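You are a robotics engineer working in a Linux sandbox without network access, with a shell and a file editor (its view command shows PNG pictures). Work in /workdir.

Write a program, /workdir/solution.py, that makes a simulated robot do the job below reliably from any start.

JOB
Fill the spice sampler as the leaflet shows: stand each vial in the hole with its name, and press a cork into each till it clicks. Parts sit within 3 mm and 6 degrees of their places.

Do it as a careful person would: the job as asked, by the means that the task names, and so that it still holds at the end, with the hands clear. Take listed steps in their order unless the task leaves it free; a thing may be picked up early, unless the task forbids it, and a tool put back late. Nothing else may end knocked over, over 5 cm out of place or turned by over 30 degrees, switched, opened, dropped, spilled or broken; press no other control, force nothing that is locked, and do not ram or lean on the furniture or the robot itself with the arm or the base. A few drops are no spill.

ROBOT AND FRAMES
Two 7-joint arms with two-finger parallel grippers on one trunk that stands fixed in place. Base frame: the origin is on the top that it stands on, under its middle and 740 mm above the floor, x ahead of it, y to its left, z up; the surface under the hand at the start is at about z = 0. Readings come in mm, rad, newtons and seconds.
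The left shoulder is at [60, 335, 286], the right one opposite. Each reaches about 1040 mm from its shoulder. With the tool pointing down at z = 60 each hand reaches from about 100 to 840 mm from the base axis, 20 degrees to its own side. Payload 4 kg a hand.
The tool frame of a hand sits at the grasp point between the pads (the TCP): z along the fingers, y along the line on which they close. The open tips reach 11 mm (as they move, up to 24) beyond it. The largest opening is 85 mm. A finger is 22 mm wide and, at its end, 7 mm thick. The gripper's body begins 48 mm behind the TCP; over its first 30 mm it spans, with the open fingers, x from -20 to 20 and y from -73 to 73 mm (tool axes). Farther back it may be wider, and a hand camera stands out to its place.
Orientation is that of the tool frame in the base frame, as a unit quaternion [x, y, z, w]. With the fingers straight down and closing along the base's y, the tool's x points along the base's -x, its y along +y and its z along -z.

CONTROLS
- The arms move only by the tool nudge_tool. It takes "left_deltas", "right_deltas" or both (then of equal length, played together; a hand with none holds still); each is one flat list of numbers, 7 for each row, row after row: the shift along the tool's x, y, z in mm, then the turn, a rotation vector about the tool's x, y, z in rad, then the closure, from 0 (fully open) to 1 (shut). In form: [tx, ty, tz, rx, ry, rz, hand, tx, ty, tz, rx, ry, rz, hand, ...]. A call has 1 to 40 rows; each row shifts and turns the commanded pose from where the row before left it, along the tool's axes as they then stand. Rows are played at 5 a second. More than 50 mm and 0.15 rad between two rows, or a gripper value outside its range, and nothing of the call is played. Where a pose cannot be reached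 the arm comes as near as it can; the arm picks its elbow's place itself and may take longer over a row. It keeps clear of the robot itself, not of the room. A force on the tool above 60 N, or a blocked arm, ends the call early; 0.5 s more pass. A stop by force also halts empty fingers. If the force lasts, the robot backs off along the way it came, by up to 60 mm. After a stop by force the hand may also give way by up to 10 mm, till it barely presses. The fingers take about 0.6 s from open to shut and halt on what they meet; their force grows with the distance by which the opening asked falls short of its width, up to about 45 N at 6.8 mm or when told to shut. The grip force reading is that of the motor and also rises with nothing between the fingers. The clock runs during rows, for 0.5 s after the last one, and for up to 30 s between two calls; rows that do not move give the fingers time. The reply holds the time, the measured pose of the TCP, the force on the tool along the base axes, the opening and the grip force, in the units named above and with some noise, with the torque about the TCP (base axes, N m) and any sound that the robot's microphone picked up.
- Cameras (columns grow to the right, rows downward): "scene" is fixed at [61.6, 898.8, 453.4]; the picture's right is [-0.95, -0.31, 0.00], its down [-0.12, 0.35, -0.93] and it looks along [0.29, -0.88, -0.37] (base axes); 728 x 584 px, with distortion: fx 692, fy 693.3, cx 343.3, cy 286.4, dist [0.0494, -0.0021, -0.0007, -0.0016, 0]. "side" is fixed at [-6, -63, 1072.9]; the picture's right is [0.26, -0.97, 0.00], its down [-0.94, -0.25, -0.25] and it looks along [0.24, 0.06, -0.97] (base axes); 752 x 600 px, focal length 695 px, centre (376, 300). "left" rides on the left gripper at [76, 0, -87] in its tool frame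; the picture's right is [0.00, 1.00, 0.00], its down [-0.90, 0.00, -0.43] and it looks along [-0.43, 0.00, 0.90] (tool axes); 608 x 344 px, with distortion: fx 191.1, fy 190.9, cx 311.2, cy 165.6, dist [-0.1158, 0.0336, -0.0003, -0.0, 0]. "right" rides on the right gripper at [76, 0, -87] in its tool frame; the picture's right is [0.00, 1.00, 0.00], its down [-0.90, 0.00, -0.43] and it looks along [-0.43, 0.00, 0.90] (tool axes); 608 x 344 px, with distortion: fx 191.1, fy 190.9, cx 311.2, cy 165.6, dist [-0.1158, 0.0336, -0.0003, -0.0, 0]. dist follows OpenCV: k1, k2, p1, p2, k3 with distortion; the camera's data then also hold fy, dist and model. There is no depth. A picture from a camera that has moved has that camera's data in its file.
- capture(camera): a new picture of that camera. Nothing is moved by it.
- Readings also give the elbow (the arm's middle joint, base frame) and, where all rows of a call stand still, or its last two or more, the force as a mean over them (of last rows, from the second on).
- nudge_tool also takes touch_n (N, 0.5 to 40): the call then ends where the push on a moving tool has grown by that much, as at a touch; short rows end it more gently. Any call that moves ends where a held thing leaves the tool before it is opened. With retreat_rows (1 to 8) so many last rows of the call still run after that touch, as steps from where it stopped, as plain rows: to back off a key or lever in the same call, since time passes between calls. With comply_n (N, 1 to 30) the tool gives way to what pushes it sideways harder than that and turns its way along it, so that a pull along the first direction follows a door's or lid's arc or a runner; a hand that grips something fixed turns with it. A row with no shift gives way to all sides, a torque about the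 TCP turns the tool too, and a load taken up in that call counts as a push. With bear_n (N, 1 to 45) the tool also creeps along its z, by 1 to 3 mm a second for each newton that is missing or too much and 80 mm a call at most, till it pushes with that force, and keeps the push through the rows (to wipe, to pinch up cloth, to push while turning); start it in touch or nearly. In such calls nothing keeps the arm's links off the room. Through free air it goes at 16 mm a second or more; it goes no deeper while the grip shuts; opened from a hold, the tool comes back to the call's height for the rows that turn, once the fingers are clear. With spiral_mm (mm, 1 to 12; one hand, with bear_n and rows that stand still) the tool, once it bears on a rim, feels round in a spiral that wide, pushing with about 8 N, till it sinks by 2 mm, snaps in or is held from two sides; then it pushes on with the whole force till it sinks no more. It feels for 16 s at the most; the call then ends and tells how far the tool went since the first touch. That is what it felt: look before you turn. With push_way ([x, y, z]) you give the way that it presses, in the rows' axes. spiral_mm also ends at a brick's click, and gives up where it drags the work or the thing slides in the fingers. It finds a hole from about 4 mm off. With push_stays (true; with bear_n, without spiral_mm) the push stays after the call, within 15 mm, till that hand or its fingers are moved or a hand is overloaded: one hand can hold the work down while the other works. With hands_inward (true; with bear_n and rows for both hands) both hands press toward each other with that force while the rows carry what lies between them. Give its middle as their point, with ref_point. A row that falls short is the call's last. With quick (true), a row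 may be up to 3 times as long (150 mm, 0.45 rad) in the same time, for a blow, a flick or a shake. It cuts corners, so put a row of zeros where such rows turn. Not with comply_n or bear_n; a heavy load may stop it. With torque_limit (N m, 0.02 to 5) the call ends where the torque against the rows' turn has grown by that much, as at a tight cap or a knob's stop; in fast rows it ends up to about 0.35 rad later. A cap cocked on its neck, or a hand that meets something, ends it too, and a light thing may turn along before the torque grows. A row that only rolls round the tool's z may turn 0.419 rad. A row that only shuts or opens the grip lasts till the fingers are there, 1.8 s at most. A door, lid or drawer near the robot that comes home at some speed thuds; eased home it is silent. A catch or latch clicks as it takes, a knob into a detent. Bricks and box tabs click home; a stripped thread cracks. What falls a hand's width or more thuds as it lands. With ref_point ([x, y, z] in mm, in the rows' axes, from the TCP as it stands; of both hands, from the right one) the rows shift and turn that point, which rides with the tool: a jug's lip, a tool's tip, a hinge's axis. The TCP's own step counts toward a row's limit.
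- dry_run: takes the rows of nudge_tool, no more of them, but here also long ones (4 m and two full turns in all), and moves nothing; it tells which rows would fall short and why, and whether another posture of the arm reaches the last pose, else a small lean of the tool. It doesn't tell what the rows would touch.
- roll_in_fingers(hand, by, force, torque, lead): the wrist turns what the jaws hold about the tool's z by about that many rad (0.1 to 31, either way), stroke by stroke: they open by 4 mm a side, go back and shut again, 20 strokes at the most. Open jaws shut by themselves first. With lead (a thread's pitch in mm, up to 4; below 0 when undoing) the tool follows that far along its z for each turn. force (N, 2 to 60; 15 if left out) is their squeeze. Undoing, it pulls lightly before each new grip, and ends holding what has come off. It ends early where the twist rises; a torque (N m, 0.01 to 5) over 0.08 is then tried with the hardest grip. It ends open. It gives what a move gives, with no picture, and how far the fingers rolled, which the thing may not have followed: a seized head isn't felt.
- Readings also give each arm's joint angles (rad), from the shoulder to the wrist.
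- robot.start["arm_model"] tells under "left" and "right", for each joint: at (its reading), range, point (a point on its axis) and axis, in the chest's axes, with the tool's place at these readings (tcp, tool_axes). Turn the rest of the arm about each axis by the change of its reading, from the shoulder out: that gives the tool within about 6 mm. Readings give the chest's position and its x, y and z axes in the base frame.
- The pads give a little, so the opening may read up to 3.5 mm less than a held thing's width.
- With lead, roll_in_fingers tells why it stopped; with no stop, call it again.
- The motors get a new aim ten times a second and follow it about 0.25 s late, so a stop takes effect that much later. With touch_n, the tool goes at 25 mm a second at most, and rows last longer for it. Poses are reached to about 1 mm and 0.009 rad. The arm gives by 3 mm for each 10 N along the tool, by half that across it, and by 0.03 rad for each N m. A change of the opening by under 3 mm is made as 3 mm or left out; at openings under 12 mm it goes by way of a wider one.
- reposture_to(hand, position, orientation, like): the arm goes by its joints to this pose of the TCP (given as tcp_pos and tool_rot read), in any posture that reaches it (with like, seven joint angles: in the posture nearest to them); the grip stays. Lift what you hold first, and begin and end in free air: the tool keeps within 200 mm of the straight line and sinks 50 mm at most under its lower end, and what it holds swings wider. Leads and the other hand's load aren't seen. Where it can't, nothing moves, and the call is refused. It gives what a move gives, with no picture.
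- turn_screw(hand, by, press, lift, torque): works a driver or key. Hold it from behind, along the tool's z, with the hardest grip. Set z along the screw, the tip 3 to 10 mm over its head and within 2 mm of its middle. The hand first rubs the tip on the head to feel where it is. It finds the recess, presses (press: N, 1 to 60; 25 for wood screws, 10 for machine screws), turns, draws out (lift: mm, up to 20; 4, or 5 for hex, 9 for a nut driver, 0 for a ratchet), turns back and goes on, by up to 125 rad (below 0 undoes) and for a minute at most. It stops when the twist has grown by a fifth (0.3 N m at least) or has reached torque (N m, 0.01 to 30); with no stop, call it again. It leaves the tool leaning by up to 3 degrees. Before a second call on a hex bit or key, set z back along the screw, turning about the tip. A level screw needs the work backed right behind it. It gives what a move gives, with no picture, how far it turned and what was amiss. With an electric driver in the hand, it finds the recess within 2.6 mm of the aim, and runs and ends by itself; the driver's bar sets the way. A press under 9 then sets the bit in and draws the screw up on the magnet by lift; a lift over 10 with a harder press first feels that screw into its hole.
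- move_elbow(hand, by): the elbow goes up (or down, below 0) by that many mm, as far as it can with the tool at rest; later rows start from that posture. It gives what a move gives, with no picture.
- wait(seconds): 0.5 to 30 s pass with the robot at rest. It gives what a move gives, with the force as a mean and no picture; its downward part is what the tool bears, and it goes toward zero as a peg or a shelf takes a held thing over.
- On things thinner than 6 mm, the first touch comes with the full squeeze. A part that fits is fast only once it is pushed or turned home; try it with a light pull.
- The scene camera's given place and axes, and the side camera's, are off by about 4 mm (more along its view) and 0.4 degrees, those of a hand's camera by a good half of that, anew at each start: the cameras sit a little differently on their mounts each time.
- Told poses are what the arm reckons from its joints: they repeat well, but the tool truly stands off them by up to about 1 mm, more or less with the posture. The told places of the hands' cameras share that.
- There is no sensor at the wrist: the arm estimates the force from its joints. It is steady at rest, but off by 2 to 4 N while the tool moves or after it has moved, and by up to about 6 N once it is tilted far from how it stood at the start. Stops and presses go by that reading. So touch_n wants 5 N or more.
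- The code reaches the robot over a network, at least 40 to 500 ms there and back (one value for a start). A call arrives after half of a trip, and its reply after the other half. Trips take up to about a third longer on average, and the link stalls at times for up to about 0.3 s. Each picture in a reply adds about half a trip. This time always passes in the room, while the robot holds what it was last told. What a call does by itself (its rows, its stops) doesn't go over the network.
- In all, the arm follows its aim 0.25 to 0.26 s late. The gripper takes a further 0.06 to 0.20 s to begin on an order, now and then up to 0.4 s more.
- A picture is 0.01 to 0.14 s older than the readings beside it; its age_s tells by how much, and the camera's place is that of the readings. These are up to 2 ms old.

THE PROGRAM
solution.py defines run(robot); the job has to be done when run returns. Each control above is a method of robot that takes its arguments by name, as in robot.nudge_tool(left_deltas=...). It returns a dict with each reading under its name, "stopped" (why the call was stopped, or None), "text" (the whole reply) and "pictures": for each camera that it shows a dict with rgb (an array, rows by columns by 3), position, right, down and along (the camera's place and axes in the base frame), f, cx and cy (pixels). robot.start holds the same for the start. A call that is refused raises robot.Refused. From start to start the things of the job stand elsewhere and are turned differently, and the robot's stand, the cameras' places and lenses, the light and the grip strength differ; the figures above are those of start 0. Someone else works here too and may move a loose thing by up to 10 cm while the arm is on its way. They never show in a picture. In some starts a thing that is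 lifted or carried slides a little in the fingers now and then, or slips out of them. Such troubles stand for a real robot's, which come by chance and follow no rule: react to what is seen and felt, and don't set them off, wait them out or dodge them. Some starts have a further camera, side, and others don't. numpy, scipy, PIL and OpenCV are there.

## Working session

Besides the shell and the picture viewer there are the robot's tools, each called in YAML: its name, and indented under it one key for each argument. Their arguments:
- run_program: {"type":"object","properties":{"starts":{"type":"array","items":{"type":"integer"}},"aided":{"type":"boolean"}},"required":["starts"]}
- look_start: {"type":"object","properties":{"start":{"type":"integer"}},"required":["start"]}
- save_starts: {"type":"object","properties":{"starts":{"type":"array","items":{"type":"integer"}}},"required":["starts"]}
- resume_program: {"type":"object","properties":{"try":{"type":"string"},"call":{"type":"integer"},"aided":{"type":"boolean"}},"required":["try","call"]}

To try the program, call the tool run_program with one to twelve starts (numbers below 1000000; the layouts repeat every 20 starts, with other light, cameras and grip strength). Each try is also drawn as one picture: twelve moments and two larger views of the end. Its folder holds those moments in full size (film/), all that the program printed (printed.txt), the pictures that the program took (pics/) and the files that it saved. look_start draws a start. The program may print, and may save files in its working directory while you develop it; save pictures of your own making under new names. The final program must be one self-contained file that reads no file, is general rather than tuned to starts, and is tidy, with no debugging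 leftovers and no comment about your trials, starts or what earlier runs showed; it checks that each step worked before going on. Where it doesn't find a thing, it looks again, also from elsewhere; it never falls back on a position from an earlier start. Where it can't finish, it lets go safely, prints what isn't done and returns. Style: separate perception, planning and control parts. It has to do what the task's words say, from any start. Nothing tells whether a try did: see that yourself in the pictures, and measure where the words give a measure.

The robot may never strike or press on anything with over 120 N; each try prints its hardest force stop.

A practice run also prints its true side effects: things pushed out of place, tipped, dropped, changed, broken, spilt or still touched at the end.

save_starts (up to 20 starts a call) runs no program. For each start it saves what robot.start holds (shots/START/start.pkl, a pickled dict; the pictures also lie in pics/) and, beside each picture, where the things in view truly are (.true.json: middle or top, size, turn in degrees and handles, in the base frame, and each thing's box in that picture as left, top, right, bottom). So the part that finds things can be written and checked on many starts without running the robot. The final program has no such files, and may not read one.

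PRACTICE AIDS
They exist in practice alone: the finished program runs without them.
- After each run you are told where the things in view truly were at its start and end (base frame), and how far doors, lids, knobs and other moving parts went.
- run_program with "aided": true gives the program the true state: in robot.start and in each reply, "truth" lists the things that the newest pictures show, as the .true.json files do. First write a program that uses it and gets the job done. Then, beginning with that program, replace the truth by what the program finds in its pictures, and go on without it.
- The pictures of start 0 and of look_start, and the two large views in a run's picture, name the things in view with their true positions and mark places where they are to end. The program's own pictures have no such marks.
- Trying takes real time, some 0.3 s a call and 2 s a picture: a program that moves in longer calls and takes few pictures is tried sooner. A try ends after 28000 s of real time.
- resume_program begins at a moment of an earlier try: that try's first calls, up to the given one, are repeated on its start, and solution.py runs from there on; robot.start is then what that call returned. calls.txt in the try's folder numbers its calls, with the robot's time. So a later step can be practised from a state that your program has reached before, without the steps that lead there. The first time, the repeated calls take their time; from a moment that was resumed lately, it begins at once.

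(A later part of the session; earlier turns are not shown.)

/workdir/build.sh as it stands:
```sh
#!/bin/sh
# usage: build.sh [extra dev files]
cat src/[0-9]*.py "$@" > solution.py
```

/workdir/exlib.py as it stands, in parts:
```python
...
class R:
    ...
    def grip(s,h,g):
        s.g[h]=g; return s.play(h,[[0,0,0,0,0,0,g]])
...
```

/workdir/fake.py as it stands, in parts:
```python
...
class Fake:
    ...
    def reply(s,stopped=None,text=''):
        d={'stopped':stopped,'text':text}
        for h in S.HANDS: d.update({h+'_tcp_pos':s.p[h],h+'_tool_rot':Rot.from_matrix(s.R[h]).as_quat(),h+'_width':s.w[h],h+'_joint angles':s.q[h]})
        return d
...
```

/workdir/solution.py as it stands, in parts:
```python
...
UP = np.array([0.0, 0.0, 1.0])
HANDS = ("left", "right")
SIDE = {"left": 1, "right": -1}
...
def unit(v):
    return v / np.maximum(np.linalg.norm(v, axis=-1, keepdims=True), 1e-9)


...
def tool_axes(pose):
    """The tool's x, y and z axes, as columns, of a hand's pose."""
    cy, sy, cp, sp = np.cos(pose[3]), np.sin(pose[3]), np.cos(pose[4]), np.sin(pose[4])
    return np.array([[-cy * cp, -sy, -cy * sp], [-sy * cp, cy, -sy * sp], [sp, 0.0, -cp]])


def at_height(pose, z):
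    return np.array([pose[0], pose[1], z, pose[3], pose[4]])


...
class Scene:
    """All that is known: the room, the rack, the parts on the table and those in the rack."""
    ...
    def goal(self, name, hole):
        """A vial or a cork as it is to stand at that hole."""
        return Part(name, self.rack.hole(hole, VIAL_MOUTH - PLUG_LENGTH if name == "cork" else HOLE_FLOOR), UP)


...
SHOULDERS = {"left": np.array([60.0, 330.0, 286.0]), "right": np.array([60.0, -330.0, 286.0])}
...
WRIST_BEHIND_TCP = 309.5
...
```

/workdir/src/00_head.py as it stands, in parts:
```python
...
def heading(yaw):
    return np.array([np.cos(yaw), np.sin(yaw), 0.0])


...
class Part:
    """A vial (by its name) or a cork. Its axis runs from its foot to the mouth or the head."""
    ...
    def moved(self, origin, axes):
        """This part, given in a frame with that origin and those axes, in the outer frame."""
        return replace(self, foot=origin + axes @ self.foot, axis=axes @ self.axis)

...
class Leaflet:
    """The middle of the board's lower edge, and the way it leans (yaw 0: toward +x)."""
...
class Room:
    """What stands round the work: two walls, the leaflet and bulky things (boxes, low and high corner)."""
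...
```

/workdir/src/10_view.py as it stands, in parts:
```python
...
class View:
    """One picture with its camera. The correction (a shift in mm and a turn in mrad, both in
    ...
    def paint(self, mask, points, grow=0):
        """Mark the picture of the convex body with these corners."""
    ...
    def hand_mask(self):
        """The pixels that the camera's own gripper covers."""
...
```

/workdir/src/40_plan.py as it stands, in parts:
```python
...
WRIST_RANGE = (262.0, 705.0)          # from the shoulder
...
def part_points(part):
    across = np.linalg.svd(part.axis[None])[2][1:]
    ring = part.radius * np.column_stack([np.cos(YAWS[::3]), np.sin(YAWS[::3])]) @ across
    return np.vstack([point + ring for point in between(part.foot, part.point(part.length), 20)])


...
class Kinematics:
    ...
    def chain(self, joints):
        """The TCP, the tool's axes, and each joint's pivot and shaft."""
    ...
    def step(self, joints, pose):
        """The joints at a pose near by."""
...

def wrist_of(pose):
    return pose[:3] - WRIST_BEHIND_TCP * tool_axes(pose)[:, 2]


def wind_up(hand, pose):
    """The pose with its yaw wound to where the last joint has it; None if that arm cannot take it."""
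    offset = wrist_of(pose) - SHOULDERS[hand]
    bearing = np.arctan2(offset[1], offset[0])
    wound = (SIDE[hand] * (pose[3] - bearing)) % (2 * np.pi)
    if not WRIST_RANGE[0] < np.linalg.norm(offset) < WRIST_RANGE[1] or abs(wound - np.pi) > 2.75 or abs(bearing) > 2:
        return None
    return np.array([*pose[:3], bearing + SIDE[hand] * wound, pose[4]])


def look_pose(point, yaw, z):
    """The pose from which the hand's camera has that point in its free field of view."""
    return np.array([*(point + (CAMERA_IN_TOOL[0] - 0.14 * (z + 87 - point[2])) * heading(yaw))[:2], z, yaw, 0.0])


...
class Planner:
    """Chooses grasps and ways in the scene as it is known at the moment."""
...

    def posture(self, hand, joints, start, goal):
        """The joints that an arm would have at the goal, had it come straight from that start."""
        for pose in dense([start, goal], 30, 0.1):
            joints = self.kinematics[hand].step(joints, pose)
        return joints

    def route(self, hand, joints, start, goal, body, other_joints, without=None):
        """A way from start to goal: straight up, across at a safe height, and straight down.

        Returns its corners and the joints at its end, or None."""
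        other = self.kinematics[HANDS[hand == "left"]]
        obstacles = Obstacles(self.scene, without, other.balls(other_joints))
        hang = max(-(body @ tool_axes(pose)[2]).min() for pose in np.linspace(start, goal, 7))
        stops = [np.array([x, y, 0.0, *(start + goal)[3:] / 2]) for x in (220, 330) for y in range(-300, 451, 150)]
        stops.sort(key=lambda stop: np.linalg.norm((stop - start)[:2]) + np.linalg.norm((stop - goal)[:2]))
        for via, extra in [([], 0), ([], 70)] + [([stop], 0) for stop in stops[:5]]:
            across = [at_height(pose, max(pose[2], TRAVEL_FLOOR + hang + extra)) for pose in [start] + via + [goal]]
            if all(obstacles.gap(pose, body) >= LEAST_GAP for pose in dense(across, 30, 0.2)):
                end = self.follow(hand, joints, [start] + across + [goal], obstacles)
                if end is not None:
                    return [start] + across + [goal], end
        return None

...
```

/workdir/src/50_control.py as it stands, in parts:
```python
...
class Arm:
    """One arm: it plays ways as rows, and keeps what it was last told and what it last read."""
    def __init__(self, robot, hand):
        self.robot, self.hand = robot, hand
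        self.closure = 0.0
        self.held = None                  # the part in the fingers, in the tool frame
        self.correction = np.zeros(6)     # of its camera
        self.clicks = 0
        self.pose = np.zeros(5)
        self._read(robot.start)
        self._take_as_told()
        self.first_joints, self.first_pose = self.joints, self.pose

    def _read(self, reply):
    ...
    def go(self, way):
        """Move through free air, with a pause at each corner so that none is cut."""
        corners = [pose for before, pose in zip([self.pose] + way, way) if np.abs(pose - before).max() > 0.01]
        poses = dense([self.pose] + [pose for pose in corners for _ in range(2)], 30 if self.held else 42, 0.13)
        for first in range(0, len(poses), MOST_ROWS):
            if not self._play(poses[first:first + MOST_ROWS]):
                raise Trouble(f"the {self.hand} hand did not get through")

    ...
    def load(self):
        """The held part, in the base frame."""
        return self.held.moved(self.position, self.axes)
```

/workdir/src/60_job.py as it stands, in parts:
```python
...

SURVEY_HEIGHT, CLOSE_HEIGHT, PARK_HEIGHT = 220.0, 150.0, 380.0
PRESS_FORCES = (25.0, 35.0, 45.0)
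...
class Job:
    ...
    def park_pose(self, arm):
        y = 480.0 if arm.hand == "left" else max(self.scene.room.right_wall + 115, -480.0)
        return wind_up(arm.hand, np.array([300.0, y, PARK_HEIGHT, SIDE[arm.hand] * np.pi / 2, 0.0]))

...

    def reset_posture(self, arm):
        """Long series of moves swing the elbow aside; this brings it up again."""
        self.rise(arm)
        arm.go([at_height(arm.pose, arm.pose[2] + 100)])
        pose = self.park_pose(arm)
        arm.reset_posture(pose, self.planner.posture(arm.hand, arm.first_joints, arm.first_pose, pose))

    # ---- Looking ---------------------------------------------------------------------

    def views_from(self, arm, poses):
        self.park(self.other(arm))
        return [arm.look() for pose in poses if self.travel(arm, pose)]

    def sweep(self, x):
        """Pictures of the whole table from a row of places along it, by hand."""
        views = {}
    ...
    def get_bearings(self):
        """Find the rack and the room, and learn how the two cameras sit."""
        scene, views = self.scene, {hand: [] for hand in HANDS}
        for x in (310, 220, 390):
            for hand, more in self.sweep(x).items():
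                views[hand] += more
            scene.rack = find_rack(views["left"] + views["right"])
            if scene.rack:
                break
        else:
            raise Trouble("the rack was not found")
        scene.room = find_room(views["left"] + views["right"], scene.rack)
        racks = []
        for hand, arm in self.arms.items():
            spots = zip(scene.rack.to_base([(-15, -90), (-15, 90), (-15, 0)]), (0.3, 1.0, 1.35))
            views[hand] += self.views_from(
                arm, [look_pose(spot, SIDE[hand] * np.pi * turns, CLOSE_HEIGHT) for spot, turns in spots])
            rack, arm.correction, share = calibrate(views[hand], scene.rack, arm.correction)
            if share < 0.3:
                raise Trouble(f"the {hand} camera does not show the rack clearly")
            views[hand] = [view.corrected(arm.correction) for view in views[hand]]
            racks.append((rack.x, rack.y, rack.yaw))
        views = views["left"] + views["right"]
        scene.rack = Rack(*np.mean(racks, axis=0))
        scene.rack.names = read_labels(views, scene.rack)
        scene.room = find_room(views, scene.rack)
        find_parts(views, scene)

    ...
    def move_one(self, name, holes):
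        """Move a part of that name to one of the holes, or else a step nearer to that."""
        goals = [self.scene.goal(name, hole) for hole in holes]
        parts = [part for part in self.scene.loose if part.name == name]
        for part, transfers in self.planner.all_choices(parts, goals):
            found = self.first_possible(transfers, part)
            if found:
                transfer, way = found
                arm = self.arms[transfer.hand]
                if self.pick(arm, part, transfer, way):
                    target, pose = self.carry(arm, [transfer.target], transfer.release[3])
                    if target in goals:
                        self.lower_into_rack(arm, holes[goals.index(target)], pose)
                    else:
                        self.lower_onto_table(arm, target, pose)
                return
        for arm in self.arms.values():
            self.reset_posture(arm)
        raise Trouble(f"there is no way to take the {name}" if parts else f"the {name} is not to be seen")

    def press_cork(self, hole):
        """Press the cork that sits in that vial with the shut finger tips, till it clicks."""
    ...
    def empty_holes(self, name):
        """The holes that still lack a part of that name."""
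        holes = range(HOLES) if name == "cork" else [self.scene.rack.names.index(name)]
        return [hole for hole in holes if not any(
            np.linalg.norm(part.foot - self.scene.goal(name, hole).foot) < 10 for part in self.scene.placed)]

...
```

```bash
cd /workdir; python3 - <<'E'
s=open('/workdir/src/40_plan.py').read()
old=s[s.index("    def posture(self, hand, joints, start, goal):"):s.index("    def route(self")]
new='''    def posture(self, hand, pose):
        """The joints that put an upright hand at that pose with the elbow on top."""
        _, bearing, wound = stance(hand, pose)
        joints = np.array([-SIDE[hand] * bearing, 0.1, 0.0, 1.6, 0.0, 1.44, np.pi - wound])
        for _ in range(4):
            joints = self.kinematics[hand].step(joints, pose)
        return joints

    def is_cramped(self, hand, joints):
        """Whether the elbow has swung far aside, or the shoulder is wound up."""
        shoulder, elbow, wrist = self.kinematics[hand].chain(joints)[2][[1, 3, 5]]
        aside = (elbow - shoulder) @ unit(np.cross(UP, wrist - shoulder))
        return abs(aside) > 150 or max(abs(joints[0]), abs(joints[2])) > 2.3

'''
s=s.replace(old,new)
old=s[s.index("def wrist_of(pose):"):s.index("def look_pose(")]
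new='''def stance(hand, pose):
    """The wrist as seen from the shoulder, its bearing, and how far the last joint is wound (0 to 2 pi)."""
    wrist = pose[:3] - WRIST_BEHIND_TCP * tool_axes(pose)[:, 2] - SHOULDERS[hand]
    bearing = np.arctan2(wrist[1], wrist[0])
    return wrist, bearing, (SIDE[hand] * (pose[3] - bearing)) % (2 * np.pi)


def wind_up(hand, pose):
    """The pose with its yaw wound to where the last joint has it; None if that arm cannot take it."""
    wrist, bearing, wound = stance(hand, pose)
    if not WRIST_RANGE[0] < np.linalg.norm(wrist) < WRIST_RANGE[1] or abs(wound - np.pi) > 2.75 or abs(bearing) > 2:
        return None
    return np.array([*pose[:3], bearing + SIDE[hand] * wound, pose[4]])


'''
s=s.replace(old,new)
s=s.replace('''                    offset = wrist_of(pose) - SHOULDERS[hand]
                    wound = SIDE[hand] * (pose[3] - np.arctan2(offset[1], offset[0]))
                    strain = 0.1 * (wound - np.pi) ** 2 + max(0.0, np.hypot(*offset[:2]) - 450) / 150
''','''                    wrist, _, wound = stance(hand, pose)
                    strain = 0.1 * (wound - np.pi) ** 2 + max(0.0, np.hypot(*wrist[:2]) - 450) / 150
''')
open('/workdir/src/40_plan.py','w').write(s)
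s=open('/workdir/src/50_control.py').read()
s=s.replace("        self.first_joints, self.first_pose = self.joints, self.pose\n","")
open('/workdir/src/50_control.py','w').write(s)
s=open('/workdir/src/60_job.py').read()
old=s[s.index("    def reset_posture(self, arm):"):s.index("    # ---- Looking")]
new='''    def reset_posture(self, arm):
        """Lift an arm above the leaflet and park it with its elbow on top."""
        if arm.pose[2] < PARK_HEIGHT - 60:
            arm.go([at_height(arm.pose, PARK_HEIGHT - 50)])
        pose = self.park_pose(arm)
        arm.reset_posture(pose, self.planner.posture(arm.hand, pose))

'''
s=s.replace(old,new)
s=s.replace('''        scene, views = self.scene, {hand: [] for hand in HANDS}
''','''        scene, views = self.scene, {hand: [] for hand in HANDS}
        for arm in self.arms.values():
            self.reset_posture(arm)
''')
s=s.replace('''        goals = [self.scene.goal(name, hole) for hole in holes]
''','''        for arm in self.arms.values():
            if self.planner.is_cramped(arm.hand, arm.joints):
                self.reset_posture(arm)
        goals = [self.scene.goal(name, hole) for hole in holes]
''')
open('/workdir/src/60_job.py','w').write(s)
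E
sh build.sh; export OMP_NUM_THREADS=1 OPENBLAS_NUM_THREADS=1; python3 - <<'E'
import solution as S,pickle,numpy as np
np.set_printoptions(precision=2,suppress=True,linewidth=170)
for s in range(20):
    st=pickle.load(open(f'shots/{s}/start.pkl','rb')); P=S.Planner(st,S.Scene()); o=[]
    for h,y in(('left',480),('right',-365)):
        pose=S.wind_up(h,np.array([300.,y,380,S.SIDE[h]*np.pi/2,0])); q1=P.posture(h,pose); q0=np.array(st[h+'_joint angles'])
        C=[P.kinematics[h].chain(q) for q in np.linspace(q0,q1,20)]
        T=np.array([c[0] for c in C]); E=np.array([c[2][3] for c in C])
        o+=[h,T[:,1].min().round(),T[:,1].max().round(),T[:,2].min().round(),'elb',E[0,1].round(),E[:,1].min().round()]
    print(s,*o,q1)
E
(timeout 560 python3 fake.py 0 0 0 1 2 3 4 5 6 7 8 9 > a.txt &  timeout 560 python3 fake.py 0 0 10 11 12 13 14 15 16 17 18 19 > b.txt; wait); cat a.txt b.txt | grep -v sampler
```

```text
0 left 166.0 480.0 322.0 elb 339.0 318.0 right -365.0 -171.0 317.0 elb -358.0 -358.0 [-0.15 -0.17 -0.    1.78 -0.    1.54  1.72]
1 left 480.0 507.0 286.0 elb 328.0 318.0 right -365.0 -11.0 300.0 elb -236.0 -337.0 [-0.15 -0.17 -0.    1.78 -0.    1.54  1.72]
2 left 215.0 480.0 305.0 elb 459.0 318.0 right -365.0 -233.0 288.0 elb -434.0 -434.0 [-0.15 -0.17 -0.    1.78 -0.    1.54  1.72]
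3 left 87.0 480.0 333.0 elb 300.0 300.0 right -365.0 -197.0 332.0 elb -371.0 -371.0 [-0.16 -0.17 -0.    1.78 -0.    1.54  1.72]
4 left 164.0 480.0 352.0 elb 344.0 318.0 right -365.0 -156.0 325.0 elb -352.0 -352.0 [-0.15 -0.17 -0.    1.78 -0.    1.54  1.72]
5 left 166.0 480.0 334.0 elb 338.0 318.0 right -365.0 -165.0 294.0 elb -360.0 -360.0 [-0.15 -0.17 -0.    1.78 -0.    1.54  1.72]
6 left 255.0 480.0 331.0 elb 511.0 318.0 right -365.0 -113.0 299.0 elb -319.0 -337.0 [-0.15 -0.17 -0.    1.78 -0.    1.54  1.72]
7 left 180.0 480.0 294.0 elb 336.0 318.0 right -365.0 -109.0 290.0 elb -317.0 -337.0 [-0.15 -0.17 -0.    1.78 -0.    1.54  1.72]
8 left 361.0 480.0 338.0 elb 594.0 315.0 right -365.0 -24.0 304.0 elb -245.0 -337.0 [-0.15 -0.17 -0.    1.78 -0.    1.54  1.72]
9 left 104.0 480.0 350.0 elb 314.0 314.0 right -365.0 -159.0 331.0 elb -353.0 -353.0 [-0.15 -0.17 -0.    1.78 -0.    1.54  1.72]
10 left 255.0 480.0 250.0 elb 465.0 318.0 right -365.0 -70.0 344.0 elb -277.0 -337.0 [-0.15 -0.17 -0.    1.78 -0.    1.54  1.72]
11 left 284.0 480.0 337.0 elb 523.0 318.0 right -365.0 -49.0 313.0 elb -267.0 -336.0 [-0.15 -0.17 -0.    1.78 -0.    1.54  1.72]
12 left 84.0 480.0 356.0 elb 276.0 276.0 right -393.0 -338.0 316.0 elb -560.0 -570.0 [-0.15 -0.17 -0.    1.78 -0.    1.54  1.72]
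13 left 328.0 480.0 300.0 elb 533.0 318.0 right -365.0 -117.0 279.0 elb -325.0 -338.0 [-0.15 -0.17 -0.    1.78 -0.    1.54  1.72]
14 left 156.0 480.0 278.0 elb 334.0 318.0 right -365.0 -131.0 277.0 elb -332.0 -339.0 [-0.15 -0.17 -0.    1.78 -0.    1.54  1.72]
15 left 86.0 480.0 343.0 elb 300.0 300.0 right -367.0 -293.0 242.0 elb -533.0 -533.0 [-0.15 -0.17 -0.    1.78 -0.    1.54  1.72]
16 left 266.0 480.0 252.0 elb 442.0 318.0 right -365.0 -156.0 257.0 elb -349.0 -349.0 [-0.15 -0.17 -0.    1.78 -0.    1.54  1.72]
17 left 169.0 480.0 329.0 elb 347.0 318.0 right -365.0 -284.0 258.0 elb -501.0 -501.0 [-0.15 -0.17 -0.    1.78 -0.    1.54  1.72]
18 left 480.0 512.0 338.0 elb 344.0 318.0 right -365.0 -16.0 254.0 elb -232.0 -336.0 [-0.15 -0.17 -0.    1.78 -0.    1.54  1.72]
19 left 404.0 480.0 319.0 elb 259.0 259.0 right -365.0 -64.0 254.0 elb -271.0 -335.0 [-0.15 -0.17 -0.    1.78 -0.    1.54  1.72]
0 placed 14 picks 14 drops 0 resets 2 sim 379 cpu 4 | l fenn 0, l card -15, l caca -0, l hibi -0, l cinn 0, l chil 0, l pea  0, l cork 0, l cork -0, r cork 0, r cork 0, r cork 0, r cork 0, l cork -30 [ 0.47 -0.16  0.87  1.72  0.12  1.53  1.97] [ 0.77 -0.27  0.71  1.79  0.18  1.56  1.49]
1 placed 14 picks 14 drops 0 resets 2 sim 398 cpu 3 | l fenn -15, l card -0, l caca -0, r hibi -30, l cinn -0, l chil -0, l pea  -0, l cork -0, l cork -0, r cork -0, r cork 0, l cork 0, r cork -0, r cork 0 [-0.97 -0.07 -0.37  1.68 -0.02  1.52  2.17] [ 0.1  -0.18  0.08  1.78  0.01  1.54  1.55]
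2 placed 14 picks 14 drops 0 resets 2 sim 383 cpu 3 | l fenn 0, l card 0, l caca 0, r hibi 0, l cinn 0, l chil 15, l pea  0, l cork -0, r cork 0, r cork 0, l cork 0, r cork 0, r cork 0, r cork 0 [ 0.04 -0.1   0.54  1.71  0.05  1.52  2.06] [ 0.56 -0.22  0.75  1.76  0.15  1.54  1.74]
3 placed 14 picks 14 drops 0 resets 3 sim 379 cpu 3 | l fenn 0, r card 0, r caca 0, l hibi 0, r cinn 0, l chil 0, l pea  0, l cork 0, l cork 0, l cork 0, r cork 0, r cork 0, r cork -15, r cork -15 [ 0.85 -0.29  1.08  1.72  0.25  1.56  1.78] [-0.72 -0.07 -0.14  1.69 -0.01  1.52  2.15]
4 placed 14 picks 14 drops 0 resets 3 sim 395 cpu 3 | l fenn 0, l card 0, r caca 0, r hibi 0, r cinn 0, r chil 0, r pea  0, l cork 0, r cork 0, r cork 0, l cork 15, r cork 0, r cork 0, r cork -15 [-0.65 -0.07 -0.08  1.69 -0.01  1.52  2.14] [-0.07 -0.1   0.44  1.71  0.04  1.52  2.08]
5 placed 14 picks 14 drops 0 resets 4 sim 403 cpu 3 | l fenn 0, l card 0, l caca 0, r hibi 0, r cinn 0, r chil 0, l pea  0, r cork 0, r cork 0, l cork 0, r cork 0, r cork -45, l cork 15, r cork -0 [-0.26 -0.08  0.27  1.7   0.02  1.52  2.1 ] [ 0.93 -0.33  1.09  1.72  0.3   1.58  1.71]
6 placed 14 picks 14 drops 0 resets 2 sim 374 cpu 3 | l fenn -15, l card -0, l caca -0, l hibi 0, r cinn 0, l chil -0, r pea  0, l cork -0, l cork -0, r cork 0, r cork 0, r cork 0, l cork 0, l cork -0 [-0.11 -0.09  0.4   1.71  0.04  1.52  2.08] [ 0.53 -0.22  0.56  1.79  0.12  1.54  1.59]
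7 placed 14 picks 14 drops 0 resets 5 sim 392 cpu 4 | l fenn -15, l card -0, l caca -0, r hibi 0, r cinn 0, l chil 0, l pea  -0, r cork 0, r cork 0, r cork 0, l cork 15, l cork -30, r cork 0, r cork 0 [-0.57 -0.07 -0.    1.7  -0.    1.52  2.13] [-0.1  -0.09  0.42  1.71  0.04  1.52  2.08]
8 placed 14 picks 14 drops 0 resets 5 sim 400 cpu 3 | r fenn -30, l card 0, r caca -0, r hibi 0, r cinn -30, l chil -30, l pea  -0, l cork 0, l cork 0, l cork 0, r cork -0, l cork -15, r cork -15, r cork -0 [-0.57 -0.07 -0.    1.7  -0.    1.52  2.14] [ 0.84 -0.3   0.9   1.77  0.23  1.57  1.61]
9 placed 14 picks 14 drops 0 resets 5 sim 406 cpu 3 | l fenn 0, l card -15, l caca -0, r hibi 0, r cinn 15, l chil 0, l pea  0, r cork 0, l cork 0, r cork 0, l cork -15, r cork 0, r cork 0, l cork 0 [-0.25 -0.09  0.29  1.7   0.02  1.52  2.1 ] [ 0.08 -0.11  0.57  1.71  0.06  1.52  2.06]
10 placed 14 picks 14 drops 0 resets 6 sim 392 cpu 3 | l fenn 0, r card 0, l caca 0, l hibi 0, l cinn 0, r chil 0, r pea  0, l cork 0, r cork 0, r cork 0, l cork 0, l cork 0, r cork 0, r cork 0 [-0.57 -0.07 -0.    1.69 -0.    1.52  2.13] [ 0.47 -0.16  0.87  1.72  0.12  1.53  1.97]
11 placed 14 picks 14 drops 0 resets 3 sim 397 cpu 3 | l fenn -15, r card 0, l caca -0, r hibi -15, r cinn 0, l chil -0, l pea  0, l cork 0, l cork 0, l cork 0, r cork 0, l cork 0, r cork -0, r cork -0 [-1.18 -0.07 -0.56  1.68 -0.04  1.52  2.2 ] [-0.11 -0.17  0.08  1.77  0.01  1.53  1.76]
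12 placed 14 picks 14 drops 0 resets 5 sim 386 cpu 4 | l fenn 0, l card 0, r caca 0, r hibi 0, l cinn 0, r chil 0, r pea  0, r cork 0, r cork 0, r cork 0, l cork 15, r cork 0, r cork 0, r cork 0 [-0.87 -0.07 -0.28  1.69 -0.02  1.52  2.16] [ 0.13 -0.11  0.61  1.71  0.06  1.52  2.05]
13 placed 14 picks 14 drops 0 resets 2 sim 384 cpu 3 | r fenn 0, l card 0, l caca 0, l hibi 0, r cinn 0, r chil 15, r pea  0, l cork 0, l cork 0, r cork 0, l cork 0, r cork -0, r cork -15, r cork -0 [-0.97 -0.07 -0.37  1.69 -0.02  1.52  2.17] [-0.4  -0.16 -0.15  1.77 -0.02  1.53  1.82]
14 placed 14 picks 14 drops 0 resets 3 sim 403 cpu 3 | l fenn 0, r card 0, l caca 0, r hibi -15, r cinn 0, l chil 15, l pea  0, l cork -0, r cork 0, l cork 0, l cork 15, r cork 0, r cork 0, r cork -15 [-0.77 -0.07 -0.19  1.69 -0.01  1.52  2.15] [-0.51 -0.07  0.05  1.7   0.    1.52  2.13]
15 placed 14 picks 14 drops 0 resets 4 sim 399 cpu 3 | r fenn 0, r card 0, l caca 0, r hibi 0, r cinn 0, l chil 15, l pea  0, r cork 0, l cork -0, r cork 0, l cork 15, r cork -15, r cork -0, r cork -15 [-0.85 -0.07 -0.26  1.69 -0.02  1.52  2.16] [-0.14 -0.09  0.38  1.71  0.03  1.52  2.09]
16 placed 14 picks 14 drops 0 resets 5 sim 399 cpu 3 | l fenn 0, l card -15, l caca -30, r hibi 0, l cinn 0, r chil 0, r pea  -15, r cork -0, r cork -0, r cork -0, l cork -15, l cork 15, r cork -0, r cork -15 [-0.57 -0.07 -0.    1.7   0.    1.52  2.13] [ 1.13 -0.48  1.09  1.72  0.42  1.65  1.51]
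17 placed 14 picks 14 drops 0 resets 3 sim 375 cpu 3 | r fenn 0, r card 0, r caca 0, l hibi 0, l cinn 0, r chil 0, l pea  0, l cork 0, l cork 0, r cork 0, r cork 0, r cork 0, r cork 0, r cork 0 [-0.43 -0.08  0.12  1.7   0.01  1.52  2.12] [-0.4  -0.08  0.15  1.7   0.01  1.52  2.12]
Looking again: there is no way to take the cork
Looking again: there is no way to take the cork
Looking again: there is no way to take the cork
Looking again: there is no way to take the cork
Looking again: there is no way to take the cork
Looking again: there is no way to take the cork
Looking again: there is no way to take the cork
Looking again: there is no way to take the cork
Looking again: there is no way to take the cork
Looking again: there is no way to take the cork
Looking again: there is no way to take the cork
Looking again: there is no way to take the cork
Not finished: a step failed again and again
18 placed 13 picks 13 drops 0 resets 26 sim 566 cpu 8 | l fenn 0, l card 0, r caca 0, r hibi 0, l cinn 0, r chil 0, l pea  -15, l cork 0, l cork 0, r cork 0, r cork 0, r cork 0, r cork -15 [-0.57 -0.07 -0.    1.7  -0.    1.52  2.13] [-0.4  -0.13 -0.    1.74 -0.    1.53  1.97]
19 placed 14 picks 14 drops 0 resets 2 sim 381 cpu 4 | r fenn 0, l card 0, l caca 0, l hibi 0, l cinn 0, l chil 0, l pea  15, l cork -0, l cork -0, r cork 0, l cork 0, l cork 15, l cork 0, r cork 0 [ 0.19 -0.12  0.66  1.71  0.07  1.52  2.04] [ 0.88 -0.3   0.77  1.79  0.21  1.57  1.44]
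```

```bash
cd /workdir; python3 - <<'E'
s=open('src/60_job.py').read()
s=s.replace("220.0, 150.0, 380.0","220.0, 150.0, 340.0").replace("np.array([300.0, y, PARK_HEIGHT","np.array([420.0, y, PARK_HEIGHT")
s=s.replace('''        if arm.pose[2] < PARK_HEIGHT - 60:
            arm.go([at_height(arm.pose, PARK_HEIGHT - 50)])
''','''        arm.go([at_height(arm.pose, max(arm.pose[2], PARK_HEIGHT))])
''')
open('src/60_job.py','w').write(s)
E
cat > dev_log.py <<'E'


# ---- dev logging ----
import json, sys, time
np.set_printoptions(precision=1, suppress=True, linewidth=200)
_look, _play0 = Arm.look, Arm._play
_N = [0]
def _logged_look(self):
    r = self.robot.capture(camera=self.hand)
    v = View(r["pictures"][self.hand], self.correction, self.width)
    v.truth = r.get("truth")
    f = sys._getframe(1); tag = f.f_code.co_name
    part = f.f_locals.get("part")
    P = lambda p: p and [p.name, np.asarray(p.foot).tolist(), np.asarray(p.axis).tolist()]
    with open("looks.jsonl", "a") as o:
        o.write(json.dumps(dict(n=_N[0], hand=self.hand, width=self.width, corr=list(self.correction), tag=tag, truth=v.truth,
                                pos=self.position.tolist(), axes=self.axes.tolist(), held=P(self.held), part=P(part),
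                                loose=[P(p) for p in _JOB[0].scene.loose], placed=[P(p) for p in _JOB[0].scene.placed],
                                rack=_JOB[0].scene.rack and [_JOB[0].scene.rack.x, _JOB[0].scene.rack.y, _JOB[0].scene.rack.yaw])) + "\n")
    _N[0] += 1
    _LAST[0] = v
    return v
Arm.look = _logged_look
_LAST = [None]
_read0 = Arm._read
def _logged_read(self, reply):
    _read0(self, reply)
    f = sys._getframe(1); names = []
    while f and len(names) < 4:
        if f.f_code.co_name not in ("_play", "<genexpr>"): names.append(f.f_code.co_name)
        f = f.f_back
    extra = [l for l in reply["text"].split("\n") if l and not l.startswith(("left joints", "right joints", "left_", "right_", "chest", "time_s"))]
    print(f"  t={reply['time_s']:.0f} n{_N[0]} {self.hand[0]} {names[0]}<{names[1]} {self.position} w{self.width} F{reply[self.hand+'_contact_force']}",
          ("load %s" % self.load.foot) if self.held else "", "|".join(e[:90] for e in extra))
Arm._read = _logged_read
_JOB = [None]
_init0 = Job.__init__
def _init(self, robot):
    _JOB[0] = self; _init0(self, robot)
Job.__init__ = _init
_pick0 = Job.pick
def _pick(self, arm, part, transfer, way):
    print("PICK", part.name, part.foot, np.round(part.axis, 2).tolist(), arm.hand, "grip", np.degrees(transfer.grip[3:]), "release", np.degrees(transfer.release[3:]), "to", transfer.target.foot, "q", np.round(arm.joints, 2).tolist())
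    return _pick0(self, arm, part, transfer, way)
Job.pick = _pick
_gb0 = Job.get_bearings
def _gb(self):
    _gb0(self)
    print("RACK", self.scene.rack, "\nROOM", self.scene.room, "\nCORR", [a.correction for a in self.arms.values()])
    print("PARTS", [(p.name, p.foot.round(1).tolist(), round(p.score, 2)) for p in self.scene.loose])
Job.get_bearings = _gb
E
cat > dev_truth.py <<'E'


# ---- dev truth stub ----
def _things(views):
    T = {}
    for v in views:
        for t in v.truth or []:
            T[(t["name"], round(t["centre"][0] / 8), round(t["centre"][1] / 8))] = t
    out = []
    for t in T.values():
        if not any(t["name"] == u["name"] and np.linalg.norm(np.subtract(t["centre"], u["centre"])) < 10 for u in out): out.append(t)
    return out
def _part(t):
    name = "cork" if "cork" in t["name"] else t["name"][:-5]
    p = Part(name, np.zeros(3), UP)
    p.foot = np.array([*t["centre"][:2], t["foot_top_z"][0]], float)
    if t["tilt"] > 10:
        p.name = "junk " + name; p.foot[2] = 0
    return p
def find_room(views, rack):
    t = [t for t in _things(views) if t["name"] == "leaflet"][0]; yaw = np.radians(t["yaw"] + 90)
    wall = rack.y - 545; back = rack.x + 405
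    boxes = tuple(((t["centre"][0] - 45, t["centre"][1] - 45, 0), (t["centre"][0] + 45, t["centre"][1] + 45, 145)) for t in _things(views) if "canister" in t["name"])
    return Room(wall, back, wall + 1215, Leaflet(*(np.array(t["centre"]) - 96.5 * heading(yaw))[:2], yaw), boxes)
def find_parts(views, scene):
    ps = [_part(t) for t in _things(views) if "vial" in t["name"]]
    scene.loose = [p for p in ps if p.foot[2] < 4]
    for p in ps:
        if p.foot[2] >= 4 and not any(np.linalg.norm(p.foot - q.foot) < 10 for q in scene.placed): scene.placed.append(p)
    for t in _things(views):
        if "vial" in t["name"] and t["tilt"] > 10: print("JUNK", t)
    job = _JOB[0]
    for p in scene.loose:
        if p.name.startswith("junk") and not any(np.linalg.norm(p.foot - q) < 10 for q in _SEEN):
            _SEEN.append(p.foot)
            arm = job.arms["left" if p.foot[1] > 0 else "right"]
            job.views_from(arm, [look_pose(p.foot, y, CLOSE_HEIGHT) for y in SIDE[arm.hand] * np.array([1.0, 2.6, 4.2])])
            if p.name == "junk cork":
                holes = job.empty_holes("cork")[-1:]
            else:
                holes = [scene.rack.names.index(p.name[5:])]
                scene.placed.append(scene.goal(p.name[5:], holes[0]))
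            for h in holes:
                scene.placed.append(scene.goal("cork", h)); job.clicked.add(h)
_SEEN = []
def refit_part(views, part, scene):
    for t in _things(views):
        if "vial" in t["name"]:
            p = _part(t)
            if p.name == part.name and np.linalg.norm(p.foot - part.foot) < 15: return p
def refit_held(view, held, position, axes, scene):
    load = held.moved(position, axes)
    for t in _things([view]):
        if "vial" in t["name"] and np.linalg.norm(t["centre"] - load.middle) < 20 and ("cork" in t["name"]) == held.is_cork:
            print("HELD", held.name, "true-believed", t["centre"] - load.middle, "tilt", t["tilt"])
    return held
def covered(view, scene, load):
    mask = view.hand_mask().astype(np.uint8)
    for p in scene.loose + scene.placed + [load]: view.paint(mask, part_points(p), 2)
    return mask.astype(bool)
E
sh build.sh dev_log.py dev_truth.py
```

```text
(no output)
```

run_program:
  starts: [0,8]
  aided: true

```text
start 0: the program ran to its end; ended at 803 s after 609 calls; force stops 0; side effects: none; picture: runs/007_start0/film.png
truly, at the start (base frame, mm): fennel vial middle [419.0, 153.0, 44.0], turned -19.0 degrees; cardamom vial middle [242.0, 404.0, 44.0], turned 4.0 degrees; cacao vial middle [515.0, 432.0, 44.0], turned -49.0 degrees; hibiscus vial middle [432.0, 74.0, 44.0], turned 126.0 degrees; cinnamon vial middle [265.0, 106.0, 44.0], turned -144.0 degrees; chilli vial middle [471.0, 340.0, 44.0], turned 154.0 degrees; pea flower vial middle [394.0, 221.0, 44.0], turned -98.0 degrees; vial cork middle [432.0, -248.0, 13.0], turned -80.0 degrees; vial cork middle [575.0, -196.0, 13.0], turned -153.0 degrees; vial cork middle [214.0, -205.0, 13.0], turned 141.0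 degrees; vial cork middle [465.0, -358.0, 13.0], turned -173.0 degrees; vial cork middle [393.0, -31.0, 13.0], turned 167.0 degrees; vial cork middle [391.0, -348.0, 13.0], turned 58.0 degrees; vial cork middle [212.0, -369.0, 13.0], turned 49.0 degrees; leaflet middle [635.0, 75.0, 133.0], turned -86.0 degrees; lemongrass canister middle [682.0, -360.0, 72.0], turned -95.0 degrees
truly, at the end (base frame, mm): fennel vial middle [334.0, 12.0, 52.0], turned -19.0 degrees; cardamom vial middle [335.0, 156.0, 52.0], turned 4.0 degrees; cacao vial middle [335.0, 203.0, 52.0], turned -64.0 degrees; hibiscus vial middle [334.0, 60.0, 52.0], turned 126.0 degrees; cinnamon vial middle [336.0, 108.0, 52.0], turned -139.0 degrees; chilli vial middle [335.0, -37.0, 52.0], turned 139.0 degrees; pea flower vial middle [334.0, -84.0, 52.0], turned -158.0 degrees; vial cork middle [336.0, 108.0, 97.0], turned -79.0 degrees; vial cork middle [575.0, -196.0, 13.0], turned -153.0 degrees; vial cork middle [335.0, 156.0, 97.0], turned 141.0 degrees; vial cork middle [465.0, -358.0, 13.0], turned -173.0 degrees; vial cork middle [335.0, 203.0, 97.0], turned 136.0 degrees; vial cork middle [391.0, -348.0, 13.0], turned 58.0 degrees; vial cork middle [212.0, -369.0, 13.0], turned 49.0 degrees; lemongrass canister middle [682.0, -360.0, 72.0], turned -95.0 degrees; chamomile canister middle [677.0, -470.0, 72.0], turned -78.0 degrees
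.1 108.3 132.7] w0.0 F[-7.3, 3.9, 44.3]  
  t=731 n128 l go<bear_on_cork [334.5 107.8 154.3] w0.0 F[0.6, 1.8, 1.1]  
Looking again: the cork did not click
  t=735 n128 l go<travel [419.8 480.9 339.9] w0.0 F[-1.2, 1.8, 2.2]  
  t=737 n128 r go<travel [ 308.8 -374.7  220.4] w0.0 F[0.7, 1.8, -0.9]  
  t=739 n129 r go<travel [ 308.7 -236.1  220.2] w0.0 F[0.2, 1.5, -0.5]  
  t=742 n130 r go<travel [308.5 -97.7 220.1] w0.0 F[0.3, 0.9, 0.0]  
  t=745 n131 r go<travel [308.2  40.2 220.5] w0.0 F[0.2, 0.9, -0.8]  
  t=749 n132 r go<travel [ 418.9 -369.8  339.9] w0.0 F[-0.5, 1.6, -0.5]  
  t=751 n132 l go<travel [310.  410.  219.4] w0.0 F[-1.2, 1.5, 1.1]  
  t=754 n133 l go<travel [310.  259.7 219.8] w0.0 F[-0.4, 3.1, 1.4]  
  t=756 n134 l go<travel [310.4 110.  220.7] w0.0 F[-1.1, 0.8, 0.2]  
  t=758 n135 l go<travel [334.5 108.6 148.2] w0.0 F[-0.6, 2.3, 0.3]  
  t=759 n135 l shut<bear_on_cork [334.5 108.4 148.5] w0.0 F[-0.6, 2.2, 0.3]  
  t=762 n135 l feel_to<bear_on_cork [335.2 107.9 133. ] w0.0 F[-1.2, 1.8, 1.5]  stopped in row 11 (left hand): the force on the tool changed by as much as was asked; the 
  t=764 n135 l press<bear_on_cork [335.7 107.8 132.8] w0.0 F[-9.9, 3.5, 46.3]  
  t=766 n135 l go<bear_on_cork [334.6 108.  154.2] w0.0 F[-0.2, 1.6, 0.0]  
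Looking again: the cork did not click
  t=769 n135 l go<travel [420.6 480.8 340. ] w0.0 F[0.5, 0.0, 1.2]  
  t=772 n135 r go<travel [ 218.8 -375.2  220. ] w0.0 F[0.8, 1.2, -0.3]  
  t=774 n136 r go<travel [ 218.  -235.9  220.8] w0.0 F[0.0, 0.0, -0.1]  
  t=777 n137 r go<travel [218.8 -97.7 220.6] w0.0 F[0.0, 0.9, -1.1]  
  t=780 n138 r go<travel [218.1  40.3 220.6] w0.0 F[-0.3, 0.5, 0.4]  
  t=784 n139 r go<travel [ 419.7 -370.8  340.4] w0.0 F[0.0, 0.8, -1.8]  
  t=787 n139 l go<travel [220.  410.4 219.9] w0.0 F[-1.4, 2.1, 0.8]  
  t=789 n140 l go<travel [220.4 260.  220.2] w0.0 F[0.6, 1.8, -1.5]  
  t=792 n141 l go<travel [333.8 107.5 147.6] w0.0 F[0.0, 2.4, 1.4]  
  t=793 n141 l shut<bear_on_cork [333.8 107.7 147.5] w0.0 F[-0.1, 1.9, 1.4]  
  t=796 n141 l feel_to<bear_on_cork [334.5 107.3 132.9] w0.0 F[1.5, 2.4, 0.1]  stopped in row 11 (left hand): the force on the tool changed by as much as was asked; the 
  t=798 n141 l press<bear_on_cork [334.8 107.3 132.6] w0.0 F[-7.0, 3.7, 44.7]  
  t=799 n141 l go<bear_on_cork [334.5 107.5 152.9] w0.0 F[0.5, 0.2, 0.9]  
Looking again: the cork did not click
Not finished: a step failed again and again
  t=803 n141 l go<travel [421.4 481.1 339.8] w0.0 F[-0.4, 2.2, -1.2]

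start 8: the program ran to its end; ended at 558 s after 418 calls; force stops 0; side effects: none; picture: runs/007_start8/film.png
truly, at the start (base frame, mm): fennel vial middle [134.0, 276.0, 44.0], turned -93.0 degrees; cardamom vial middle [402.0, 209.0, 44.0], turned 52.0 degrees; cacao vial middle [83.0, 206.0, 44.0], turned -107.0 degrees; hibiscus vial middle [326.0, -114.0, 44.0], turned -12.0 degrees; cinnamon vial middle [25.0, 251.0, 44.0], turned -87.0 degrees; chilli vial middle [160.0, 424.0, 44.0], turned 74.0 degrees; pea flower vial middle [490.0, 259.0, 44.0], turned -37.0 degrees; vial cork middle [70.0, -78.0, 13.0], turned 141.0 degrees; vial cork middle [380.0, -71.0, 13.0], turned -78.0 degrees; vial cork middle [332.0, 47.0, 13.0], turned 2.0 degrees; vial cork middle [437.0, -338.0, 13.0], turned 111.0 degrees; vial cork middle [294.0, -316.0, 13.0], turned -129.0 degrees; vial cork middle [295.0, -28.0, 13.0], turned 67.0 degrees; vial cork middle [152.0, -155.0, 13.0], turned -179.0 degrees; leaflet middle [544.0, 8.0, 133.0], turned -91.0 degrees
truly, at the end (base frame, mm): fennel vial middle [235.0, -38.0, 52.0], turned -103.0 degrees; cardamom vial middle [236.0, 106.0, 52.0], turned 52.0 degrees; cacao vial middle [235.0, 154.0, 52.0], turned -18.0 degrees; hibiscus vial middle [235.0, 11.0, 52.0], turned -12.0 degrees; cinnamon vial middle [235.0, 58.0, 52.0], turned 123.0 degrees; chilli vial middle [236.0, -86.0, 52.0], turned -16.0 degrees; pea flower vial middle [234.0, -134.0, 52.0], turned -37.0 degrees; vial cork middle [235.0, -38.0, 97.0], turned 140.0 degrees; vial cork middle [235.0, 11.0, 97.0], turned -78.0 degrees; vial cork middle [236.0, 106.0, 97.0], turned 4.0 degrees; vial cork middle [234.0, -134.0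, 97.0], turned 111.0 degrees; vial cork middle [236.0, -86.0, 97.0], turned -132.0 degrees; vial cork middle [235.0, 154.0, 97.0], turned 36.0 degrees; vial cork middle [235.0, 58.0, 97.0], turned 151.0 degrees; lemongrass canister middle [582.0, -410.0, 72.0], turned -95.0 degrees; chamomile canister middle [577.0, -520.0, 72.0], turned -78.0 degrees
 open_to<let_go [237.  -83.6 116.9] w44.1 F[-0.1, 1.1, 1.6]  
  t=517 n88 r go<rise [236.5 -83.6 148.3] w44.1 F[0.7, -0.5, 0.4]  
  t=519 n88 r go<travel [235.  -85.9 148.2] w44.1 F[1.9, -0.5, 0.9]  
  t=520 n88 r shut<bear_on_cork [234.9 -85.9 148.1] w0.0 F[1.9, -0.5, 1.0]  
  t=522 n88 r feel_to<bear_on_cork [234.5 -85.7 134.3] w0.0 F[1.6, -2.1, 3.2]  stopped in row 9 (right hand): the force on the tool changed by as much as was asked; the 
  t=524 n88 r press<bear_on_cork [235.  -84.6 133.1] w0.0 F[-3.1, -7.6, 44.0]  heard: snap
  t=525 n88 r go<bear_on_cork [234.3 -85.5 156.7] w0.0 F[1.1, -0.9, 0.3]  
  t=526 n88 r open_to<first_possible [234.3 -85.5 156.6] w44.4 F[1.3, -0.5, 0.5]  
PICK cork [ 437. -338.    0.] [0.0, 0.0, 1.0] right grip [-135.    0.] release [-135.    0.] to [ 235. -134.   83.] q [0.66, 0.23, -0.34, 2.18, 0.11, 0.75, -0.02]
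  t=529 n88 r go<pick [ 437.  -339.5  145.8] w44.4 F[0.0, 2.4, 0.7]  
  t=534 n89 r feel_to<pick [ 437.1 -339.1   30.7] w44.4 F[1.4, -0.1, 3.0]  
  t=535 n90 r shut<pick [ 437.  -339.1   30.9] w31.9 F[1.3, -0.1, 3.2]  
  t=537 n91 r go<rise [ 437.1 -338.7  155.5] w31.9 F[1.5, 1.2, -0.3] load [ 437.6 -338.2  124.6] 
  t=540 n91 r go<carry [ 234.8 -135.2  154.1] w31.9 F[1.3, -0.3, 2.0] load [ 235.3 -134.6  123.2] 
  t=542 n91 r feel_to<lower_into_rack [ 234.6 -135.1  138.9] w31.9 F[1.0, 1.0, 4.9] load [ 235.1 -134.5  108. ] 
HELD cork true-believed [-0.1 -0.5  0.5] tilt 0
  t=543 n92 r feel_to<lower_into_rack [ 235.  -134.8  131.7] w31.9 F[1.0, 0.9, 2.1] load [ 235.5 -134.2  100.8] 
  t=545 n92 r feel_to<lower_into_rack [ 234.3 -134.3  116.2] w31.9 F[1.2, -0.7, 2.7] load [ 234.8 -133.7   85.3] stopped in row 11 (right hand): the force on the tool changed by as much as was asked; the
  t=547 n92 r open_to<let_go [ 234.3 -134.3  116.2] w44.1 F[1.6, -0.7, 1.8]  
  t=548 n92 r go<rise [ 234.8 -134.9  146.2] w44.1 F[0.5, 1.6, 1.3]  
  t=549 n92 r go<travel [ 235.7 -134.   148.1] w44.1 F[0.2, 1.9, 1.0]  
  t=550 n92 r shut<bear_on_cork [ 235.7 -133.8  147.9] w0.0 F[1.2, 2.0, 1.4]  
  t=552 n92 r feel_to<bear_on_cork [ 235.7 -134.2  134.2] w0.0 F[2.6, 0.5, 2.9]  stopped in row 9 (right hand): the force on the tool changed by as much as was asked; the 
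  t=554 n92 r press<bear_on_cork [ 235.9 -133.1  132.8] w0.0 F[-1.4, -5.3, 44.8]  heard: snap
  t=555 n92 r go<bear_on_cork [ 235.9 -134.3  158.2] w0.0 F[2.5, 1.5, 0.9]  
The sampler is filled and corked.
  t=558 n92 r go<travel [ 419.8 -420.1  340.8] w0.0 F[1.5, 0.9, 3.0]
```

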